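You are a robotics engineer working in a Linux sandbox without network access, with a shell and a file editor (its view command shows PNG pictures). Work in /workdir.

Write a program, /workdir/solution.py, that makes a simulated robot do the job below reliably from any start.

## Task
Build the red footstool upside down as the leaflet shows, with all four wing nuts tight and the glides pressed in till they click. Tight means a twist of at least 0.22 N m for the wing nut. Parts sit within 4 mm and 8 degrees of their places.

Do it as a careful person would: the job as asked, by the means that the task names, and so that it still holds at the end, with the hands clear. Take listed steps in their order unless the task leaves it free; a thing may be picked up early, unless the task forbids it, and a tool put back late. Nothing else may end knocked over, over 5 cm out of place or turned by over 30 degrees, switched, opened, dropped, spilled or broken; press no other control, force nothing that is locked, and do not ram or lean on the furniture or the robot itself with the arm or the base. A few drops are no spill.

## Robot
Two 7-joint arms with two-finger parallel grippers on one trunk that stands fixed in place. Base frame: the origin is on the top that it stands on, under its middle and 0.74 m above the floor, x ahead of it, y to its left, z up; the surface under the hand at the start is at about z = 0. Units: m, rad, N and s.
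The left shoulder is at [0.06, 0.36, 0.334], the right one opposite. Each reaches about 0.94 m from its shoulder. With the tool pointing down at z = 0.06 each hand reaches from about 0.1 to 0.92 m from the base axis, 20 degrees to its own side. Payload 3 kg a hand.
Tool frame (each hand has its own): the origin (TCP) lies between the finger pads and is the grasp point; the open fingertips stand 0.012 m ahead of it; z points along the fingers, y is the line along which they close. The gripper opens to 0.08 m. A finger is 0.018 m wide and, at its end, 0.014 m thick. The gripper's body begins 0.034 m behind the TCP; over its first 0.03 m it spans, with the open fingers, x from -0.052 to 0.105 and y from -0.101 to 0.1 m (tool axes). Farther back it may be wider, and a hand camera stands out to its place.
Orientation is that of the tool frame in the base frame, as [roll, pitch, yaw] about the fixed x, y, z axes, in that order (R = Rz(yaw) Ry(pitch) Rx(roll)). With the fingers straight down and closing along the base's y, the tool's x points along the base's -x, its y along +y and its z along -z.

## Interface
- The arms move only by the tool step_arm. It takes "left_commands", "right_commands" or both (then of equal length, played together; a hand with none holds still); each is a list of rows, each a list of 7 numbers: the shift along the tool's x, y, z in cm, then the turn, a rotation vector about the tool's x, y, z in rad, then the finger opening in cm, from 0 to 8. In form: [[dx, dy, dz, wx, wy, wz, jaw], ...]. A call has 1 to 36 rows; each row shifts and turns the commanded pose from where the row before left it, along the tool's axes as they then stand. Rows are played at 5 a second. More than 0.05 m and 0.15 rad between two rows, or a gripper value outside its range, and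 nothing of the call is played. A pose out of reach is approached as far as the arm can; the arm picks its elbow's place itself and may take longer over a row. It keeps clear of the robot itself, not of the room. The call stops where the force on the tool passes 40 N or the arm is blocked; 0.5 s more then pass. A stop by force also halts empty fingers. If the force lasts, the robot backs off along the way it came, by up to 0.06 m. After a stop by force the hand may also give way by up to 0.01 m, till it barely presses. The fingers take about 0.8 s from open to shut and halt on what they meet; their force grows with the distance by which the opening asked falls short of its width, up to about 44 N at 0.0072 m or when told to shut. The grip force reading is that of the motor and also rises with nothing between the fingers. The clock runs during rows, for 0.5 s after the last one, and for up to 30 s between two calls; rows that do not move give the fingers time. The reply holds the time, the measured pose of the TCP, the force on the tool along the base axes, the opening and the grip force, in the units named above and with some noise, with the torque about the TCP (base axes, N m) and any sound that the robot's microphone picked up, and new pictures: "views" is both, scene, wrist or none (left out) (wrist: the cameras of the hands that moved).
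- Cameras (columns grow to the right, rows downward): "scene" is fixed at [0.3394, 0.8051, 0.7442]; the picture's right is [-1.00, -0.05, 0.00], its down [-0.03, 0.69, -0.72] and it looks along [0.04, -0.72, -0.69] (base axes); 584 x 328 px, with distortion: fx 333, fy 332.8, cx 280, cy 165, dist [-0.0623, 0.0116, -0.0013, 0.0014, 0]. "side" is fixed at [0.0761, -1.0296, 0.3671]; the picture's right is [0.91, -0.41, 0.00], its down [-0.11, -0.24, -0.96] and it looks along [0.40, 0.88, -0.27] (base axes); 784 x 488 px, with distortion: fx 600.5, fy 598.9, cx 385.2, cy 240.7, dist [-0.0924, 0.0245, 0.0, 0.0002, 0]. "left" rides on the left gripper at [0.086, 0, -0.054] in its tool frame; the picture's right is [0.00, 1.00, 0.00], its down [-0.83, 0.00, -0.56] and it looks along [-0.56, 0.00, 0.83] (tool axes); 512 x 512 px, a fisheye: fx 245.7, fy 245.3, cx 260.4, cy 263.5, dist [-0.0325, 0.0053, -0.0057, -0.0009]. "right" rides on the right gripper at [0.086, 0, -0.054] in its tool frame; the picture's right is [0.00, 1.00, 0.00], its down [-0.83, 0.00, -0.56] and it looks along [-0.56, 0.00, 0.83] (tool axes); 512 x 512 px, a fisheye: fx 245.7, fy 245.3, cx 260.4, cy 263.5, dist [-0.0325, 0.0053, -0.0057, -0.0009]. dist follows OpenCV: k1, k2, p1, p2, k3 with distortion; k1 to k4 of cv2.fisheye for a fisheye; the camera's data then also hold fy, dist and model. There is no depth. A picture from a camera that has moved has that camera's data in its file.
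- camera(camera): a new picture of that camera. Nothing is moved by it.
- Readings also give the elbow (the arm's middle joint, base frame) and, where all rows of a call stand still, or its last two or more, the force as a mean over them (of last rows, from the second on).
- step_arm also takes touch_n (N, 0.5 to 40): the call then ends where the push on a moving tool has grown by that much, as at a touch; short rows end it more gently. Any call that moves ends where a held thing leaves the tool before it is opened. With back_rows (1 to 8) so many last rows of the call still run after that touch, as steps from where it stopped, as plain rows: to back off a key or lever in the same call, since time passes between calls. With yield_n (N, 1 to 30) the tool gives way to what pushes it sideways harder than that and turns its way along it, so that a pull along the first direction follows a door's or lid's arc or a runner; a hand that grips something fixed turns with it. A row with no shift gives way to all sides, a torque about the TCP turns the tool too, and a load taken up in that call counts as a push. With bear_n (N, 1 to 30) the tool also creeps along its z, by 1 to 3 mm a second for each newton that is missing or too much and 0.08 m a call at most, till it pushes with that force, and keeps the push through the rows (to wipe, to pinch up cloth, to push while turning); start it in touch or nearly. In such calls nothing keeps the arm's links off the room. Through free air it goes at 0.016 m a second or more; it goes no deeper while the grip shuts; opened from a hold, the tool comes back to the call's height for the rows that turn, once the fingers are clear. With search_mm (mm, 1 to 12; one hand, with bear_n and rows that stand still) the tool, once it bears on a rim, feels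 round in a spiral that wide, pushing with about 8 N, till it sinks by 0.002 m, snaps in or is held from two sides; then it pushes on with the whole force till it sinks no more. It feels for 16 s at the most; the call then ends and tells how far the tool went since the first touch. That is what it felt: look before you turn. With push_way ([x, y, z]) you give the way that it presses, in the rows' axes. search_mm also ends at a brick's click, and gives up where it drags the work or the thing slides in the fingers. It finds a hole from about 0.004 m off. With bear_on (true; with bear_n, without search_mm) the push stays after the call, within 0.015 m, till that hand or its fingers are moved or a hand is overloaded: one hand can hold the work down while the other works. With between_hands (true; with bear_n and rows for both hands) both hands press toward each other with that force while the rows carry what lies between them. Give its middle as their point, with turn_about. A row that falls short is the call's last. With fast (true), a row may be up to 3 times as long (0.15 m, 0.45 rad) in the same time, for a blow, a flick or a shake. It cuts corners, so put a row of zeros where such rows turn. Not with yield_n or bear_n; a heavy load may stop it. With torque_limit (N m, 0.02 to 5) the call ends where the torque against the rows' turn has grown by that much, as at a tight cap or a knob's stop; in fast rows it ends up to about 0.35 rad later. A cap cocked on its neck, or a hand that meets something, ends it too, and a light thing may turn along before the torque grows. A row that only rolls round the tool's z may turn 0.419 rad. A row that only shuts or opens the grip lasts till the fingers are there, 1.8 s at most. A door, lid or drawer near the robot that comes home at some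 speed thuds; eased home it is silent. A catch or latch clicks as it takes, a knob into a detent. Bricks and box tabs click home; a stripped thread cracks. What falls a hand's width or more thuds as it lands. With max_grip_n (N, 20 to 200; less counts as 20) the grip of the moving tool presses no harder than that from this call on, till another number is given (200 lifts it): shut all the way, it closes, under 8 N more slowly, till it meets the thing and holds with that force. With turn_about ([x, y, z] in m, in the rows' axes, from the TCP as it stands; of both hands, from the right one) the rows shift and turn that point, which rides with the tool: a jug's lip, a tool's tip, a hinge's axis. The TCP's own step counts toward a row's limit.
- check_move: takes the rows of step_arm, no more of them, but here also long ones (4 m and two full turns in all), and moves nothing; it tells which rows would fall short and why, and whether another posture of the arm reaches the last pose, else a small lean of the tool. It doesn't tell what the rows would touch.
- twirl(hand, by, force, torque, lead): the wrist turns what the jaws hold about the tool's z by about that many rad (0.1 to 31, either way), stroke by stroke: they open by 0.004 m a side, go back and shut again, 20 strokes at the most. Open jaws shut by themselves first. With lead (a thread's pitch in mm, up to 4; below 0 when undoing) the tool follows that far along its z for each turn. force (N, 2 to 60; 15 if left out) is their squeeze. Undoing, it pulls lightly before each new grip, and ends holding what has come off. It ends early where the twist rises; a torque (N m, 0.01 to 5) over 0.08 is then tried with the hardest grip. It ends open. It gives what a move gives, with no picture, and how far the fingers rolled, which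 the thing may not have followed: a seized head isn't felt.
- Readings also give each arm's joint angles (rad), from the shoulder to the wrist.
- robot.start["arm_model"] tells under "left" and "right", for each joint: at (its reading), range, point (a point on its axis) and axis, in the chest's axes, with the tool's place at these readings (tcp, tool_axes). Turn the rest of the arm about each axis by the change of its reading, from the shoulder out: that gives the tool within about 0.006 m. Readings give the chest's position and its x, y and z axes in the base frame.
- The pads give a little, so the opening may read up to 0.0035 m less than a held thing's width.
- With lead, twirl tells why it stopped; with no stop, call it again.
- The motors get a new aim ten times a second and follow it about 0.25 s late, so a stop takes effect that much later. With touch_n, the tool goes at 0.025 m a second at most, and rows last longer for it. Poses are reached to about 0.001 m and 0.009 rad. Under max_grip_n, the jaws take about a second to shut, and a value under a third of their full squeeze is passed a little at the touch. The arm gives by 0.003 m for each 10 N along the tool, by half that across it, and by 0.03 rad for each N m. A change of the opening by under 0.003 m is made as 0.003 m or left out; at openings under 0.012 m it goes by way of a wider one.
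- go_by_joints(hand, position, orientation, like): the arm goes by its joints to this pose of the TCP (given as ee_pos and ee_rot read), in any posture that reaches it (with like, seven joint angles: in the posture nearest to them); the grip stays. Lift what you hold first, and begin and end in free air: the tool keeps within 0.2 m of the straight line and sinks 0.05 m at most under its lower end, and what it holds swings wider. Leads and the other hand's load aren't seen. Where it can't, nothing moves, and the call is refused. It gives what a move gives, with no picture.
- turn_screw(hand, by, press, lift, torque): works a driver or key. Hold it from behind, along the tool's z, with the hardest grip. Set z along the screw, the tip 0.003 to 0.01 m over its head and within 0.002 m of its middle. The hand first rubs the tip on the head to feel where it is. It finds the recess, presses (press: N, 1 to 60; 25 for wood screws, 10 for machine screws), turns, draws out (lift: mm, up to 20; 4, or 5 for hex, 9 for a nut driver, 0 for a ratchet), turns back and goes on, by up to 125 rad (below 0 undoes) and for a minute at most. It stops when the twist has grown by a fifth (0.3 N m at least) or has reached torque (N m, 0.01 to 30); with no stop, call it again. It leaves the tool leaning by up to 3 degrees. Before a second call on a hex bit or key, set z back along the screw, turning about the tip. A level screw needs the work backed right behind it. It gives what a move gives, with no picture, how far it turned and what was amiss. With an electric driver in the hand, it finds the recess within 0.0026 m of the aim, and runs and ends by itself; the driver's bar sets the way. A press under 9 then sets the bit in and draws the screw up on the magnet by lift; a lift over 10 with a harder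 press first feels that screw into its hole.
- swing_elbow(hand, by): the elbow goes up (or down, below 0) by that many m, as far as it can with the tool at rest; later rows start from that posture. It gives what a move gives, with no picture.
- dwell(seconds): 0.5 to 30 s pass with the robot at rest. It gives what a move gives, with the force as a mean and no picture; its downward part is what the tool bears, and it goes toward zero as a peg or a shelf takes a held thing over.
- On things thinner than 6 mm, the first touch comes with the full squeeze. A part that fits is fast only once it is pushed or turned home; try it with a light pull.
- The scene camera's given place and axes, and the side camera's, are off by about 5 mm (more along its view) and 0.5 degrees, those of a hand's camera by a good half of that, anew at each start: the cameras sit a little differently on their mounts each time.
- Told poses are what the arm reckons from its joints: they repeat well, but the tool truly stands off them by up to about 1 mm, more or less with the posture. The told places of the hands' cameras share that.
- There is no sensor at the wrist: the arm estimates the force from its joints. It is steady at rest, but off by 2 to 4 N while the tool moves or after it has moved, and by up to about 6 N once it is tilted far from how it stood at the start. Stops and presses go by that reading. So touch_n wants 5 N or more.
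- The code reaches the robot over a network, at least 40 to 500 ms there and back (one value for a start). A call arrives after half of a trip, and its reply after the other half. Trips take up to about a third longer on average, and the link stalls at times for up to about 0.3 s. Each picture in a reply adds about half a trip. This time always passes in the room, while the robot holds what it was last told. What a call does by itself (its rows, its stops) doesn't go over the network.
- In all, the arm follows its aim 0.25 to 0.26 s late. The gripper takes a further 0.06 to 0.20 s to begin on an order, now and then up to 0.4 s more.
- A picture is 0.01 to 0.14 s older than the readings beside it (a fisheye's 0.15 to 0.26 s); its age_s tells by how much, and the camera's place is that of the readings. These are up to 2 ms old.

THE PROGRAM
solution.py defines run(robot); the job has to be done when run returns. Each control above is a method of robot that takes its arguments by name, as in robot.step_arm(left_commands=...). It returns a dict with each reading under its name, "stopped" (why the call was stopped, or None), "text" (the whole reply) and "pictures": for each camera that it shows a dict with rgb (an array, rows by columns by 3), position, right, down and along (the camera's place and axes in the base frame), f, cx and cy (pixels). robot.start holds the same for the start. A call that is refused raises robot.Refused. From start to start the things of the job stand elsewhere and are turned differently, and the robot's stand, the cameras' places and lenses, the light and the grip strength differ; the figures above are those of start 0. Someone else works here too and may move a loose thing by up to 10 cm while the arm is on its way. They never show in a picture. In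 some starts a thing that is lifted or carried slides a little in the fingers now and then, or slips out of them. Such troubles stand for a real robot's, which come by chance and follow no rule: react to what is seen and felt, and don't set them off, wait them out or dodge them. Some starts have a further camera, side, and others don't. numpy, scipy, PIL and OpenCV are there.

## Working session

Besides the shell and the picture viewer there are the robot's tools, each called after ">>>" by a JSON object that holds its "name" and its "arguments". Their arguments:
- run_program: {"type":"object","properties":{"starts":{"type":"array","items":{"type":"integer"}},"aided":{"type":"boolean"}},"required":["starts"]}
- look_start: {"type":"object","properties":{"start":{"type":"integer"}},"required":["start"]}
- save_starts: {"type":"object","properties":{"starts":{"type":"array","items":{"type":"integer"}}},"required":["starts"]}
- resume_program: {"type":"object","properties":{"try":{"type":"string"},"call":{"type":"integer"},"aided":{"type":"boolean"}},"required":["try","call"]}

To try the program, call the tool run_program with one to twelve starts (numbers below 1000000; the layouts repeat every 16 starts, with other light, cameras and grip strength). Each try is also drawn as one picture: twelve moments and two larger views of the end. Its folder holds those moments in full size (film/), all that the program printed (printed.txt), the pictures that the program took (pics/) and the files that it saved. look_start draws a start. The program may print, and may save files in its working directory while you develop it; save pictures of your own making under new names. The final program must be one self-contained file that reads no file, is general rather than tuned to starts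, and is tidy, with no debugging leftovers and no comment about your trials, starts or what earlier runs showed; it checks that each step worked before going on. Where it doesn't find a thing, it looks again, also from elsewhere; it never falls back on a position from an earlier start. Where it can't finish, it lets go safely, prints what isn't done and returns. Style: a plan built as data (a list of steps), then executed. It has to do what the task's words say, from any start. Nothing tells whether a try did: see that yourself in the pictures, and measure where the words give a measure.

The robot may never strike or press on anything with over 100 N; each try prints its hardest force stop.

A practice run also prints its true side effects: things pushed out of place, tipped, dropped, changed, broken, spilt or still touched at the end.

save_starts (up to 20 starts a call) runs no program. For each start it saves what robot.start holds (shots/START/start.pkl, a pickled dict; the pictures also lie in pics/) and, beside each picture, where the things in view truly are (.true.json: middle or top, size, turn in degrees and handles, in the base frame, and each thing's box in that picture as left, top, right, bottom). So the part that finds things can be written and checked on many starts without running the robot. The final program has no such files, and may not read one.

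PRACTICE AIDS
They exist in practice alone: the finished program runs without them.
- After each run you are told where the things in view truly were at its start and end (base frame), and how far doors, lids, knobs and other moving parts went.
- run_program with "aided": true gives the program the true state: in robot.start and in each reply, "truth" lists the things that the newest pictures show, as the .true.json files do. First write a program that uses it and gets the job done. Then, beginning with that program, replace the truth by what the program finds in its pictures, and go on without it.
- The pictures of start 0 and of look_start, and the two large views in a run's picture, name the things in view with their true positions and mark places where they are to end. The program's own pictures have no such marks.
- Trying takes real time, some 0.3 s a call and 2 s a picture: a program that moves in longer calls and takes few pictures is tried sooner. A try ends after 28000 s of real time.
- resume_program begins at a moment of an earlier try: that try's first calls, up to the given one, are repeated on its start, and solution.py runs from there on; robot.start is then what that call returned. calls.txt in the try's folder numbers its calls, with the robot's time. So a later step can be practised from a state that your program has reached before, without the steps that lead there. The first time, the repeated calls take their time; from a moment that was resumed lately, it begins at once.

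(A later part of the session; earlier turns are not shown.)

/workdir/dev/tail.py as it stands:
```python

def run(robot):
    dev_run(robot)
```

```bash
cd /workdir && wc -l src/* && cat build.sh && nproc && free -g
```

```text
    84 src/00_head.py
    99 src/10_kin.py
   234 src/20_shapes.py
   115 src/25_parts.py
   167 src/30_room.py
   279 src/40_view.py
   258 src/45_find.py
   128 src/50_arm.py
   186 src/60_plan.py
   196 src/70_shop.py
    30 src/75_seats.py
   267 src/80_job.py
   190 src/85_nuts.py
    50 src/90_plan.py
  2283 total
#!/bin/bash
# build.sh [tail.py] : concatenates src/*.py (+ harness + tail) into solution.py ; lib.py is the same without tail
cd /workdir; cat src/*.py > dev/lib.py
if [ -n "$1" ]; then cat dev/lib.py dev/harness.py "$@" > solution.py; else cp dev/lib.py solution.py; fi
python3 -m py_compile solution.py
2
               total        used        free      shared  buff/cache   available
Mem:               3           0           3           0           0           3
Swap:              0           0           0
```

```bash
cd /workdir && cat src/00_head.py src/10_kin.py src/20_shapes.py src/25_parts.py
```

```text
"""Builds the red footstool upside down, as its leaflet shows."""
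import copy
import itertools
import re
from dataclasses import dataclass, field
from typing import NamedTuple

import cv2
import numpy as np
from scipy import ndimage
from scipy.spatial import cKDTree
from scipy.spatial.transform import Rotation

cv2.setNumThreads(1)
X, Y, Z = np.eye(3)
MM, DEG = 0.001, np.pi / 180
HANDS = ('left', 'right')


# ---------------------------------------------------------------- poses (4 x 4 matrices)

def pose(place=(0, 0, 0), turn=(0, 0, 0)):
    """The pose with this place and this rotation vector."""
    T = np.eye(4)
    T[:3, :3] = cv2.Rodrigues(np.array(turn, float))[0]
    T[:3, 3] = place
    return T


def turned(axis, angle):
    return pose(turn=axis * angle)


def raised(T, height):
    return pose(Z * height) @ T


def inv(T):
    out = np.zeros_like(T)
    out[..., :3, :3] = np.swapaxes(T[..., :3, :3], -1, -2)
    out[..., :3, 3] = -np.einsum('...ji,...j->...i', T[..., :3, :3], T[..., :3, 3])
    out[..., 3, 3] = 1
    return out


def apply(T, points):
    return np.asarray(points) @ np.swapaxes(T[..., :3, :3], -1, -2) + (T[:3, 3] if T.ndim == 2 else T[..., None, :3, 3])


def rotvec(R):
    return Rotation.from_matrix(R[..., :3, :3]).as_rotvec()


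def norm(v):
    return np.sqrt(np.einsum('...i,...i', v, v))


def unit(v):
    return v / np.maximum(norm(v), 1e-12)[..., None]


def gap(A, B):
    """Distance and angle between two poses."""
    return norm(A[:3, 3] - B[:3, 3]), norm(rotvec(inv(A) @ B))


def between(A, B, share):
    """The pose at this share of the straight way from A to B."""
    T = A @ pose(turn=rotvec(inv(A) @ B) * share)
    T[:3, 3] = A[:3, 3] + share * (B[:3, 3] - A[:3, 3])
    return T


def yaw_of(T):
    return np.arctan2(T[1, 0], T[0, 0])


def wrap(angle, period=2 * np.pi):
    return (angle + period / 2) % period - period / 2


def hand_down(place, yaw=0.0, pitch=0.0):
    """A tool pose with the fingers down; pitch lifts the camera, and at yaw 0 the camera is on the robot's side."""
    return pose(place, Z * yaw) @ turned(Y, np.pi) @ turned(Y, pitch)


# ---------------------------------------------------------------- the arms' kinematics

UPPER, FORE, KINK, WRIST, FLANGE = 0.316, 0.384, 0.0825, 0.088, 0.207
LINKS = [pose((a, 0, 0), X * alpha * np.pi / 2) @ pose((0, 0, d)) for a, d, alpha in
         [(0, 0, 0), (0, 0, -1), (0, UPPER, 1), (KINK, 0, 1), (-KINK, FORE, -1), (0, 0, 1), (WRIST, 0, 1)]]
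TURN_LIMITS = np.array([2.6, 9, 2.1, 9, 9, 9, 9])  # they keep the arm from reaching backwards and from rolling over
ARM_BALLS = [  # link, centre in its frame, radius
    (0, (0, -0.07, 0), 0.06), (0, (0, 0, -0.07), 0.06), (1, (0, 0, 0.07), 0.06), (1, (0, 0, 0), 0.06),
    (1, (0, -0.07, 0.02), 0.06), (1, (0, -0.13, 0), 0.06), (1, (0, -0.19, 0), 0.06), (2, (0, 0, -0.07), 0.06),
    (2, (0.04, 0.03, -0.03), 0.06), (2, (0.0825, 0.055, 0), 0.057), (3, (0, 0, 0), 0.057), (3, (0, 0, 0.055), 0.057),
    (3, (-0.05, 0.04, 0.03), 0.06), (3, (-0.0825, 0.09, 0), 0.06), (4, (0, 0, -0.23), 0.058),
    (4, (0, 0.04, -0.18), 0.05), (4, (0, 0.075, -0.13), 0.04), (4, (0, 0.085, -0.07), 0.04),
    (4, (0, 0.08, 0), 0.052), (4, (0, 0.03, 0), 0.052), (5, (0, 0, 0.005), 0.05), (5, (0.045, 0, 0), 0.05),
    (5, (0.088, 0.035, 0), 0.048), (5, (0.088, -0.015, 0), 0.048), (6, (0, 0, 0.07), 0.047),
    (6, (0.045, 0.045, 0.082), 0.028)]
BALL_LINK, BALL_CENTRE, BALL_RADIUS = (np.array(column) for column in zip(*ARM_BALLS))


def spin(angles):
    """Poses turned about z by these angles."""
    T = np.zeros(np.shape(angles) + (4, 4))
    T[..., 0, 0] = T[..., 1, 1] = np.cos(angles)
    T[..., 1, 0] = np.sin(angles)
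    T[..., 0, 1] = -T[..., 1, 0]
    T[..., 2, 2] = T[..., 3, 3] = 1
    return T


class Chain:
    """One arm's joints, in the angles that the robot reads."""

    def __init__(self, start, hand):
        model, side = start['arm_model'][hand], 1 if hand == 'right' else -1
        self.low, self.high = np.array(model['range']).T.clip(-TURN_LIMITS, TURN_LIMITS)
        self.shoulder = np.array(start['chest position']) + model['point'][0]
        self.sign = np.array([side, 1, side, -1, side, -1, side])
        self.centres = BALL_CENTRE * np.where(BALL_LINK[:, None] % 2, (1, 1, side), (1, side, 1))  # the left arm mirrors the right
        self.zero = np.array([0, 0, 0, 0, 0, np.pi, side * np.pi / 4])
        self.tool = pose((0, 0, FLANGE), -Z * (np.pi + side * np.pi / 4))

    def frames(self, q):
        """The frames of the seven links and of the tool, for any array of postures."""
        turns, T, out = spin(q * self.sign + self.zero), pose(self.shoulder), []
        for k in range(7):
            T = T @ LINKS[k] @ turns[..., k, :, :]
            out.append(T)
        return np.stack(out + [T @ self.tool], -3)

    def balls(self, frames):
        links = frames[..., BALL_LINK, :, :]
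        return np.einsum('...ij,...j->...i', links[..., :3, :3], self.centres) + links[..., :3, 3]

    def apart(self, a, b):
        """How far the links stand apart in two postures."""
        return norm(self.balls(self.frames(a)) - self.balls(self.frames(b)))[..., BALL_LINK > 1].max()

    def slack(self, q):
        """How far postures stay inside the joints' ranges."""
        return np.minimum(q - self.low, self.high - q).min(-1)

    def postures(self, T, count=72):
        """The postures that reach a tool pose, sampled along the last joint."""
        q7 = np.linspace(self.low[6], self.high[6], count) * self.sign[6] + self.zero[6]
        sixth = T @ inv(self.tool) @ spin(-q7) @ inv(LINKS[6])
        v = np.einsum('nji,nj->ni', sixth[:, :3, :3], self.shoulder - sixth[:, :3, 3])
        a, b = np.hypot(UPPER, KINK), np.hypot(FORE, KINK)
        with np.errstate(invalid='ignore'):
            q4 = np.arccos((a * a + b * b - norm(v) ** 2) / (2 * a * b)) - np.arctan(KINK / UPPER) \
                - np.arctan(KINK / FORE) - np.pi
            u = inv(LINKS[2] @ LINKS[3] @ spin(q4) @ LINKS[4])[:, :3, 3]
            spread = np.arcsin(u[:, 2] / np.hypot(v[:, 0], v[:, 1]))
        out = []
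        for q6 in (spread, np.pi - spread) - np.arctan2(v[:, 1], v[:, 0]):
            w = np.einsum('nij,nj->ni', (LINKS[5] @ spin(q6))[:, :3, :3], v)
            q5 = np.arctan2(u[:, 1], u[:, 0]) - np.arctan2(w[:, 1], w[:, 0])
            R = sixth @ inv(LINKS[3] @ spin(q4) @ LINKS[4] @ spin(q5) @ LINKS[5] @ spin(q6))
            for s in (1, -1):
                out.append(np.stack([np.arctan2(s * R[:, 1, 2], s * R[:, 0, 2]), s * np.arccos(R[:, 2, 2].clip(-1, 1)),
                                     np.arctan2(s * R[:, 2, 1], -s * R[:, 2, 0]), q4, q5, q6, q7], 1))
        middle = (self.low + self.high) / 2
        q = middle + wrap((np.concatenate(out) - self.zero) * self.sign - middle)
        return q[self.slack(q) > 0]

    def follow(self, q, poses):
        """The postures through which the arm follows these tool poses, and by how much it misses them."""
        q, out, miss = np.array(q, float), [], 0
        for T in poses:
            for _ in range(3):
                F = self.frames(q)
                axes, tool = F[..., :7, :3, 2] * self.sign[:, None], F[..., 7, :, :]
                J = np.concatenate([np.cross(axes, tool[..., None, :3, 3] - F[..., :7, :3, 3]), axes * 0.3], -1)
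                error = np.concatenate([T[:3, 3] - tool[..., :3, 3], rotvec(T @ inv(tool)) * 0.3], -1)
                step = J @ np.linalg.solve(np.swapaxes(J, -1, -2) @ J + 1e-5 * np.eye(6), error[..., None])
                q = q + step[..., 0].clip(-0.3, 0.3)
            out.append(q)
            miss = np.maximum(miss, norm(error))
        return np.stack(out, -2), miss


# ---------------------------------------------------------------- shapes

class Solids:
    """A union of boxes and cylinders, each given as (pose, half sizes, is a cylinder along its z)."""

    def __init__(self, pieces):
        self.pieces = list(pieces)
        self.frames = np.array([p[0] for p in self.pieces]).reshape(-1, 4, 4)
        self.half = np.array([p[1] for p in self.pieces]).reshape(-1, 3)
        self.round = np.array([p[2] for p in self.pieces], bool)
        self.into = inv(self.frames)
        signs = np.array(list(itertools.product((-1, 1), repeat=3)))
        self.corners = apply(self.frames, signs * self.half[:, None]).reshape(-1, 3)

    def __add__(self, other):
        return Solids(self.pieces + other.pieces)

    def moved(self, T):
        return Solids((T @ frame, half, is_round) for frame, half, is_round in self.pieces)

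    def distance(self, points):
        """The signed distance of points from the union."""
        local = np.abs(apply(self.into, points))
        over = local - self.half[:, None]
        over[self.round, :, 0] = np.hypot(local[self.round, :, 0], local[self.round, :, 1]) - self.half[self.round, :1]
        over[self.round, :, 1] = -1
        return (norm(np.maximum(over, 0)) + np.minimum(over.max(-1), 0)).min(0)

    def nearest(self, points):
        """The distance of the nearest of these points, if it is within 4 cm."""
        points = points[((points > self.corners.min(0) - 0.04) & (points < self.corners.max(0) + 0.04)).all(1)]
        if len(points) > 400:
            rough = self.distance(points[::7])
            centres = points[::7][np.argsort(rough)[:12]]
            points = points[cKDTree(centres).query(points, distance_upper_bound=0.02)[0] < 1]
        return self.distance(points).min() if len(points) else 0.04

    def hides(self, points, eye, grow=-0.0003):
        """Which points lie behind the union, seen from the eye."""
        start = apply(self.into, points)
        way, half = apply(self.into, eye[None]) - start + 1e-12, self.half[:, None] + grow
        a, b = (-half - start) / way, (half - start) / way
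        enter, leave = np.minimum(a, b).max(-1), np.maximum(a, b).min(-1)
        s, w = start[self.round, :, :2], way[self.round, :, :2]
        ww = (w * w).sum(-1)
        middle = -(s * w).sum(-1) / ww
        reach = middle ** 2 - ((s * s).sum(-1) - half[self.round, :, 0] ** 2) / ww
        reach = np.sign(reach) * np.sqrt(np.abs(reach))
        enter[self.round] = np.maximum(enter[self.round], middle - reach)
        leave[self.round] = np.minimum(leave[self.round], middle + reach)
        return ((enter < leave) & (leave > 0) & (enter < 1)).any(0)

    def surface(self, step):
        """Points on the union's surface, at most this far apart, and their normals."""
        points, normals = [], []
        for frame, half, is_round in self.pieces:
            line = [np.linspace(-h, h, int(np.ceil(2 * h / step)) + 1) for h in half]
            faces = [(k, s) for k in ((2,) if is_round else (0, 1, 2)) for s in (-1, 1)]
            for k, s in faces:
                p = np.stack(np.meshgrid(*line[:k], [s * half[k]], *line[k + 1:]), -1).reshape(-1, 3)
                p = p[norm(p[:, :2]) < half[0]] if is_round else p
                points.append(apply(frame, p))
                normals.append(np.tile(s * frame[:3, k], (len(p), 1)))
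            if is_round:
                out = np.repeat(ring(max(8, int(2 * np.pi * half[0] / step) + 1)), len(line[2]), 0)
                points.append(apply(frame, out * half[0] + np.resize(line[2], len(out))[:, None] * Z))
                normals.append(out @ frame[:3, :3].T)
        points, normals = np.concatenate(points), np.concatenate(normals)
        outside = self.distance(points + normals * 1e-4) > 0
        return points[outside], normals[outside]


def ring(count):
    angles = np.arange(count) * 2 * np.pi / count
    return np.stack([np.cos(angles), np.sin(angles), 0 * angles], 1)


def box(x, y, z, frame=np.eye(4)):
    """A box from its spans in mm; a single number stands for a width about the middle."""
    spans = np.array([s if np.ndim(s) else (-s / 2, s / 2) for s in (x, y, z)]) * MM
    return frame @ pose(spans.mean(1)), np.abs(spans[:, 1] - spans[:, 0]) / 2, False


def rod(diameter, z, frame=np.eye(4)):
    return box(diameter, diameter, z, frame)[:2] + (True,)


def at(x=0.0, y=0.0, z=0.0):
    return pose(np.array([x, y, z]) * MM)


class Edge(NamedTuple):
    """A sample of an edge: the normals of the faces that meet there, the way out, and the colour on its inner side."""
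    point: np.ndarray
    way: np.ndarray
    face: np.ndarray
    flank: np.ndarray
    out: np.ndarray
    colour: str = 'own'


class Girth(NamedTuple):
    """A sample of a round stretch, whose outline depends on where it is seen from."""
    point: np.ndarray
    axis: np.ndarray
    radius: float
    slope: float
    colour: str


def line(a, b, face, flank, step=4.0, least=2):
    """Samples along an edge given in mm."""
    a, b = np.array(a, float), np.array(b, float)
    count = max(least, round(norm(b - a) / step))
    return [Edge((a + (b - a) * (k + 1) / (count + 1)) * MM, unit(b - a), face, flank, face + flank) for k in range(count)]


def outline(corners, z, face=Z, step=4.0, least=2, closed=True):
    """The edges round a level face, its corners given anticlockwise."""
    corners = [np.array([*c, z], float) for c in corners]
    return [e for a, b in zip(corners, corners[1:] + corners[:closed])
            for e in line(a, b, face, unit(np.cross(b - a, Z)), step, least)]


def uprights(corners, low, high, which=range(4)):
    """The upright edges of a prism at these of its corners."""
    corners = np.array([(*c, 0) for c in corners], float)
    flanks = unit(np.cross(np.roll(corners, -1, 0) - corners, Z))
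    return [e for k in which for e in line(corners[k] + low * Z, corners[k] + high * Z, flanks[k - 1], flanks[k])]


def rectangle(width, depth, x=0.0, y=0.0):
    return [(x + i * width / 2, y + j * depth / 2) for i, j in ((1, 1), (-1, 1), (-1, -1), (1, -1))]


def circle(diameter, z, face=Z, x=0.0, y=0.0, count=16):
    return [Edge((out * diameter / 2 + (x, y, z)) * MM, np.cross(Z, out), face, out, face + out) for out in ring(count)]


def marking(edges, colour, side=1):
    """These edges as the rim of a hole or a patch of this colour in their first face."""
    return [e._replace(flank=e.face, out=side * e.flank, colour=colour) for e in edges]


def carried(edges, T):
    return [Edge(apply(T, e.point), *(T[:3, :3] @ v for v in e[1:5]), e.colour) for e in edges]


def turning(start, end, frame=np.eye(4), step=4.0, colour='own'):
    """Samples of a cone along the frame's z, from one (height, diameter) in mm to another."""
    (z0, d0), (z1, d1), count = start, end, max(1, round((end[0] - start[0]) / step))
    return [Girth(apply(frame, Z * (z0 + s * (z1 - z0)) * MM), frame[:3, 2], (d0 + s * (d1 - d0)) * MM / 2,
                  (d1 - d0) / (z1 - z0) / 2, colour) for s in (np.arange(count) + 0.5) / count]


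def chamfered(diameter, z, slopes, colour, count):
    """A round edge between two faces whose normals rise by these angles."""
    out = []
    for way in ring(count):
        face, flank = (way * np.cos(a * DEG) + Z * np.sin(a * DEG) for a in slopes)
        out.append(Edge((way * diameter / 2 + Z * z) * MM, np.cross(Z, way), face, flank, face + flank, colour))
    return out


class Shape:
    """A kind of thing: its solids for collisions, and its edges and round stretches for the cameras."""

    def __init__(self, name, colour, pieces, edges=(), girths=(), step=0.004):
        self.name, self.colour, self.solids = name, colour, Solids(pieces)
        self.edges, self.girths = Edge(*map(np.array, zip(*edges))) if edges else None, None
        if girths:
            self.girths = Girth(*map(np.array, zip(*girths)))
        self.cloud, self.normals = self.solids.surface(step)
        self.middle = (self.cloud.min(0) + self.cloud.max(0)) / 2
        self.radius = norm(self.cloud - self.middle).max()

    def lines(self, eye):
        """The edges that face the eye: points, directions, ways out, whether on the outline, and inner colours."""
        e, g = self.edges, self.girths
        facing = np.stack([(unit(eye - e.point) * n).sum(1) for n in (e.face, e.flank)])
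        rim = facing.min(0) < 0
        colour = np.where(rim | (e.colour != 'own'), e.colour, 'any')
        parts = [[a[facing.max(0) > 0.08] for a in (e.point, e.way, e.out, rim, colour)]]
        if g is not None:
            above = ((eye - g.point) * g.axis).sum(1)
            aside = eye - g.point - above[:, None] * g.axis
            cos = ((g.radius + g.slope * above) / np.maximum(norm(aside), 1e-9)).clip(-1, 1)[:, None]
            for side in (-1, 1):
                out = unit(aside) * cos + side * np.cross(g.axis, unit(aside)) * np.sqrt(1 - cos ** 2)
                columns = g.point + out * g.radius[:, None], unit(g.axis + out * g.slope[:, None]), out, above < 9, g.colour
                parts.append([a[np.abs(cos[:, 0]) < 0.9] for a in columns])
        return [np.concatenate(column) for column in zip(*parts)]


class Assembly:
    """Several bodies as one shape for the cameras, in the frame of the first."""

    def __init__(self, bodies):
        self.members = [(body.shape, inv(bodies[0].T) @ body.T) for body in bodies]
        self.middle = bodies[0].shape.middle
        self.solids = Solids(piece for shape, T in self.members for piece in shape.solids.moved(T).pieces)

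    def lines(self, eye):
        parts = []
        for shape, T in self.members:
            point, way, out, rim, colour = shape.lines(apply(inv(T), eye))
            parts.append([apply(T, point), way @ T[:3, :3].T, out @ T[:3, :3].T, rim, np.where(colour == 'own', shape.colour, colour)])
        return [np.concatenate(column) for column in zip(*parts)]


@dataclass(eq=False)
class Body:
    shape: Shape
    T: np.ndarray
    score: float = 0.0

    @property
    def middle(self):
        return apply(self.T, self.shape.middle)


def hand_solids(opening, shut=None):
    """The gripper with its camera, in the tool frame; with shut, also what the fingers sweep as they close that far."""
    inner, outer = (opening if shut is None else shut) / MM / 2, opening / MM / 2
    camera = at(91, 0, -63) @ turned(Y, -34 * DEG)
    pieces = [box(47, 206, (-108, -34)), box(64, 120, (-108, -62)), box((-53, -20), 30, (-78, -41)),
              box(28, 28, 25, camera), box(60, 12, 10, at(55, 0, -82) @ turned(Y, -22 * DEG)), rod(90, (-160, -104))]
    for s in (-1, 1):
        pieces += [box(18, (s * inner, s * (outer + 14.5)), (-2, 12)),
                   box(20, (s * inner, s * (outer + 20)), (-15, -2)),
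                   box(22, (s * inner, s * (outer + 27)), (-36, -15))]
    return Solids(pieces)


# ---------------------------------------------------------------- the parts (mm, z up from the foot, as they are built in)

FELT, FELT_X, FELT_Y, FELT_RIM = 67.2, 275.0, 205.0, 67.4
CORD, CORD_X, CORD_Y, CORD_Z = 8.0, 140.65, 105.7, 65.0
SOCKET_X, SOCKET_Y, SOCKET = 110.0, 75.0, 21.7
STUD, STUD_X, STUD_Y, LOW_STUD, HIGH_STUD = 5.2, 58.0, 40.0, 126.0, 138.0
TENON, TENON_TOP, BLOCK, BLOCK_TOP, LEG_TOP = 20.0, 13.5, 44.0, 62.5, 178.0
SLOT, SLOT_FOOT, SLOT_DEPTH = 9.5, 21.0, 8.0
SHAFT_LOW, SHAFT_HIGH, BEAD, BORE = 28.5, 21.5, 24.3, 5.5
RAIL, RAIL_TOP, TONGUE, TONGUE_FOOT, TONGUE_LENGTH = 16.0, 47.6, 7.4, 10.0, 6.7
NOTCH, NOTCH_FOOT = 26.6, 35.3
CLEAT, CLEAT_TOP, CLEAT_HOLE = 24.0, 11.8, 7.4
HUB_LOW, HUB_HIGH, HUB_TOP, NUT_HOLE, WING, WINGS = 14.0, 12.0, 11.0, 6.0, 3.5, 35.0
STEM, STEM_TOP, CAP, CAP_TOP, SOLE, GLIDE_TOP = 4.0, 11.1, 23.6, 19.2, 17.6, 21.8
PLATE_SIDE, PLATE_TOP, PLATE_PITCH, PLATE_HOLE = 149.5, 20.5, 39.0, 22.8
BAR_LENGTH, BAR_WIDTH, BAR_TOP, BAR_PITCH = 200.0, 36.0, 18.0, 53.5
CORNERS = list(itertools.product((1, -1), repeat=2))
STUDS = [(STUD_X, 0, LOW_STUD), (-STUD_X, 0, LOW_STUD), (0, STUD_Y, HIGH_STUD), (0, -STUD_Y, HIGH_STUD)]


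def make_top():
    edges = [e for e in marking(outline(rectangle(FELT_X, FELT_Y), FELT_RIM, step=8), 'red', -1)
             if abs(e.point[0]) < 0.125 or abs(e.point[1]) < 0.09]
    for i, j in CORNERS:
        edges += marking(outline(rectangle(SOCKET, SOCKET, i * SOCKET_X, j * SOCKET_Y), FELT, step=3), 'wood')
    pieces, girths = [box(286, 216, (0, FELT))], []
    for x, y, z in STUDS:
        pieces.append(rod(STUD, (FELT, z), at(x, y)))
        girths += turning((FELT + 4, STUD), (z - 2, STUD), at(x, y), colour='any')
    for s in (-1, 1):
        for frame, end in ((at(s * CORD_X, 0, CORD_Z) @ turned(X, np.pi / 2), CORD_Y),
                           (at(0, s * CORD_Y, CORD_Z) @ turned(Y, np.pi / 2), CORD_X)):
            girths += turning((15 - end, CORD), (end - 15, CORD), frame, step=8)
    return Shape('top', 'red', pieces, edges, girths)


def make_leg():
    b, s, d = BLOCK / 2, SLOT / 2, BLOCK / 2 - SLOT_DEPTH
    slotted = [(b, b), (s, b), (s, d), (-s, d), (-s, b), (-b, b), (-b, -b), (b, -b), (b, -s), (d, -s), (d, s), (b, s)]
    edges = outline(rectangle(TENON, TENON), 0, -Z) + outline(slotted, BLOCK_TOP) + outline(rectangle(BLOCK, BLOCK), TENON_TOP, -Z)
    edges += uprights(rectangle(TENON, TENON), 0, TENON_TOP) + uprights(rectangle(BLOCK, BLOCK), TENON_TOP, BLOCK_TOP)
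    for side, (face, across) in itertools.product((-1, 1), ((X, Y), (Y, X))):
        foot = face * b + across * side * s
        edges += marking(line(foot + Z * SLOT_FOOT, foot + Z * BLOCK_TOP, face, across * side), 'dark')
    edges += circle(BEAD, LEG_TOP) + marking(circle(BORE, LEG_TOP, count=10), 'dark')
    tall = (TENON_TOP, BLOCK_TOP)
    pieces = [box(TENON, TENON, (0, TENON_TOP)), box((-b, d), (-b, d), tall), box(BLOCK, BLOCK, (TENON_TOP, SLOT_FOOT)),
              box((s, b), (s, b), tall), box((-b, -s), (d, b), tall), box((d, b), (-b, -s), tall),
              rod(SHAFT_LOW, (BLOCK_TOP, 100)), rod(SHAFT_LOW * 0.6 + SHAFT_HIGH * 0.4, (100, 135)), rod(BEAD, (135, LEG_TOP))]
    return Shape('leg', 'wood', pieces, edges, turning((85, SHAFT_LOW), (165, SHAFT_HIGH)))


def make_rail(name, length, notch):
    end, n = length / 2 - TONGUE_LENGTH, notch / 2
    edges = outline(rectangle(2 * end, RAIL), 0, -Z) + uprights(rectangle(2 * end, RAIL), 0, RAIL_TOP)
    pieces = [box(2 * end, RAIL, (0, NOTCH_FOOT))]
    for half in (np.eye(4), turned(Z, np.pi)):
        rim = [(n, -RAIL / 2), (end, -RAIL / 2), (end, -TONGUE / 2), (length / 2, -TONGUE / 2)]
        rim += [(x, -y) for x, y in rim[::-1]]
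        part = [e for e in outline(rim, RAIL_TOP) if notch or e.point[0] > 1e-6] + uprights(rim, TONGUE_FOOT, RAIL_TOP, (3, 4))
        part += [e for e in outline(rectangle(length, TONGUE), TONGUE_FOOT, -Z) if e.point[0] > end * MM]
        if notch:
            part += uprights(rim, NOTCH_FOOT, RAIL_TOP, (0, 7)) + line((-n, RAIL / 2, NOTCH_FOOT), (n, RAIL / 2, NOTCH_FOOT), Z, Y)
        edges += carried(part, half)
        pieces += [box((n, end), RAIL, (0, RAIL_TOP), half), box((end, length / 2), TONGUE, (TONGUE_FOOT, RAIL_TOP), half)]
    return Shape(name, 'wood', pieces, edges)


def make_board(name, length, width, height, holes):
    corners = rectangle(length, width)
    edges = outline(corners, height, step=6) + outline(corners, 0, -Z, step=6) + uprights(corners, 0, height)
    return Shape(name, 'wood', [box(length, width, (0, height))], edges + marking(holes, 'dark'))


def make_cleat(name, length, pitch):
    holes = [e for x in (-pitch, pitch) for z, face in ((CLEAT_TOP, Z), (0, -Z)) for e in circle(CLEAT_HOLE, z, face, x, count=12)]
    return make_board(name, length, CLEAT, CLEAT_TOP, holes)


def make_nut():
    upright = at(0, 0, 0) @ turned(X, np.pi / 2)
    edges = circle(HUB_LOW, 0, -Z, count=12) + circle(HUB_HIGH, HUB_TOP, count=12) + marking(circle(NUT_HOLE, HUB_TOP, count=10), 'dark')
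    pieces = [rod((HUB_LOW + HUB_HIGH) / 2, (0, HUB_TOP))]
    wing = [(6.5, 3), (14, 8), (17.5, 14.5), (16.5, 19.5), (13, 21), (9.5, 19), (5.5, 11)]
    for half in (np.eye(4), turned(Z, np.pi)):
        for s in (-1, 1):
            edges += carried(outline(wing, s * WING / 2, s * Z, step=3, least=1, closed=False), half @ upright)
        pieces += [box(16, WING, 9.5, half @ at(10.5, 0, 12.5) @ turned(Y, -55 * DEG))]
    return Shape('wing nut', 'brass', pieces, edges, turning((0, HUB_LOW), (HUB_TOP, HUB_HIGH), step=3), step=0.002)


def make_glide():
    edges = chamfered(CAP, STEM_TOP, (-90, 0), 'pale', 28) + chamfered(CAP, CAP_TOP, (0, 48), 'pale', 28) \
        + chamfered(SOLE, GLIDE_TOP, (48, 90), 'any', 20)
    pieces = [rod(STEM, (0, STEM_TOP)), rod(CAP, (STEM_TOP, CAP_TOP)), rod(SOLE, (STEM_TOP, GLIDE_TOP))]
    girths = turning((2, STEM), (STEM_TOP, STEM), step=2.5, colour='any') + turning((STEM_TOP, CAP), (CAP_TOP, CAP), step=2.5, colour='pale')
    return Shape('glide', 'white', pieces, edges, girths, step=0.002)


def make_leaflet():
    slope = turned(Y, -60 * DEG)
    pieces = [box((0, 305), 420, (-3, 0), slope), box((0, 268), 420, (0, 3), at(195) @ turned(Y, -99 * DEG))]
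    return Shape('leaflet', 'white', pieces, carried(outline(rectangle(305, 420, 152.5), 0, step=12), slope), step=0.008)


LEAFLET = make_leaflet()
TOP, LEG, NUT, GLIDE = make_top(), make_leg(), make_nut(), make_glide()
LONG_RAIL, NOTCHED_RAIL = make_rail('long rail', 187, 0), make_rail('notched rail', 117, NOTCH)
LONG_CLEAT, SHORT_CLEAT = make_cleat('long cleat', 236, STUD_X), make_cleat('short cleat', 166, STUD_Y)
PLATE = make_board('holder plate', PLATE_SIDE, PLATE_SIDE, PLATE_TOP, [
    e for i, j in CORNERS for e in outline(rectangle(PLATE_HOLE, PLATE_HOLE, i * PLATE_PITCH, j * PLATE_PITCH), PLATE_TOP)])
BAR = make_board('holder bar', BAR_LENGTH, BAR_WIDTH, BAR_TOP, [
    e for k in range(4) for e in circle(8, BAR_TOP, Z, (k - 1.5) * BAR_PITCH, count=8)])
```

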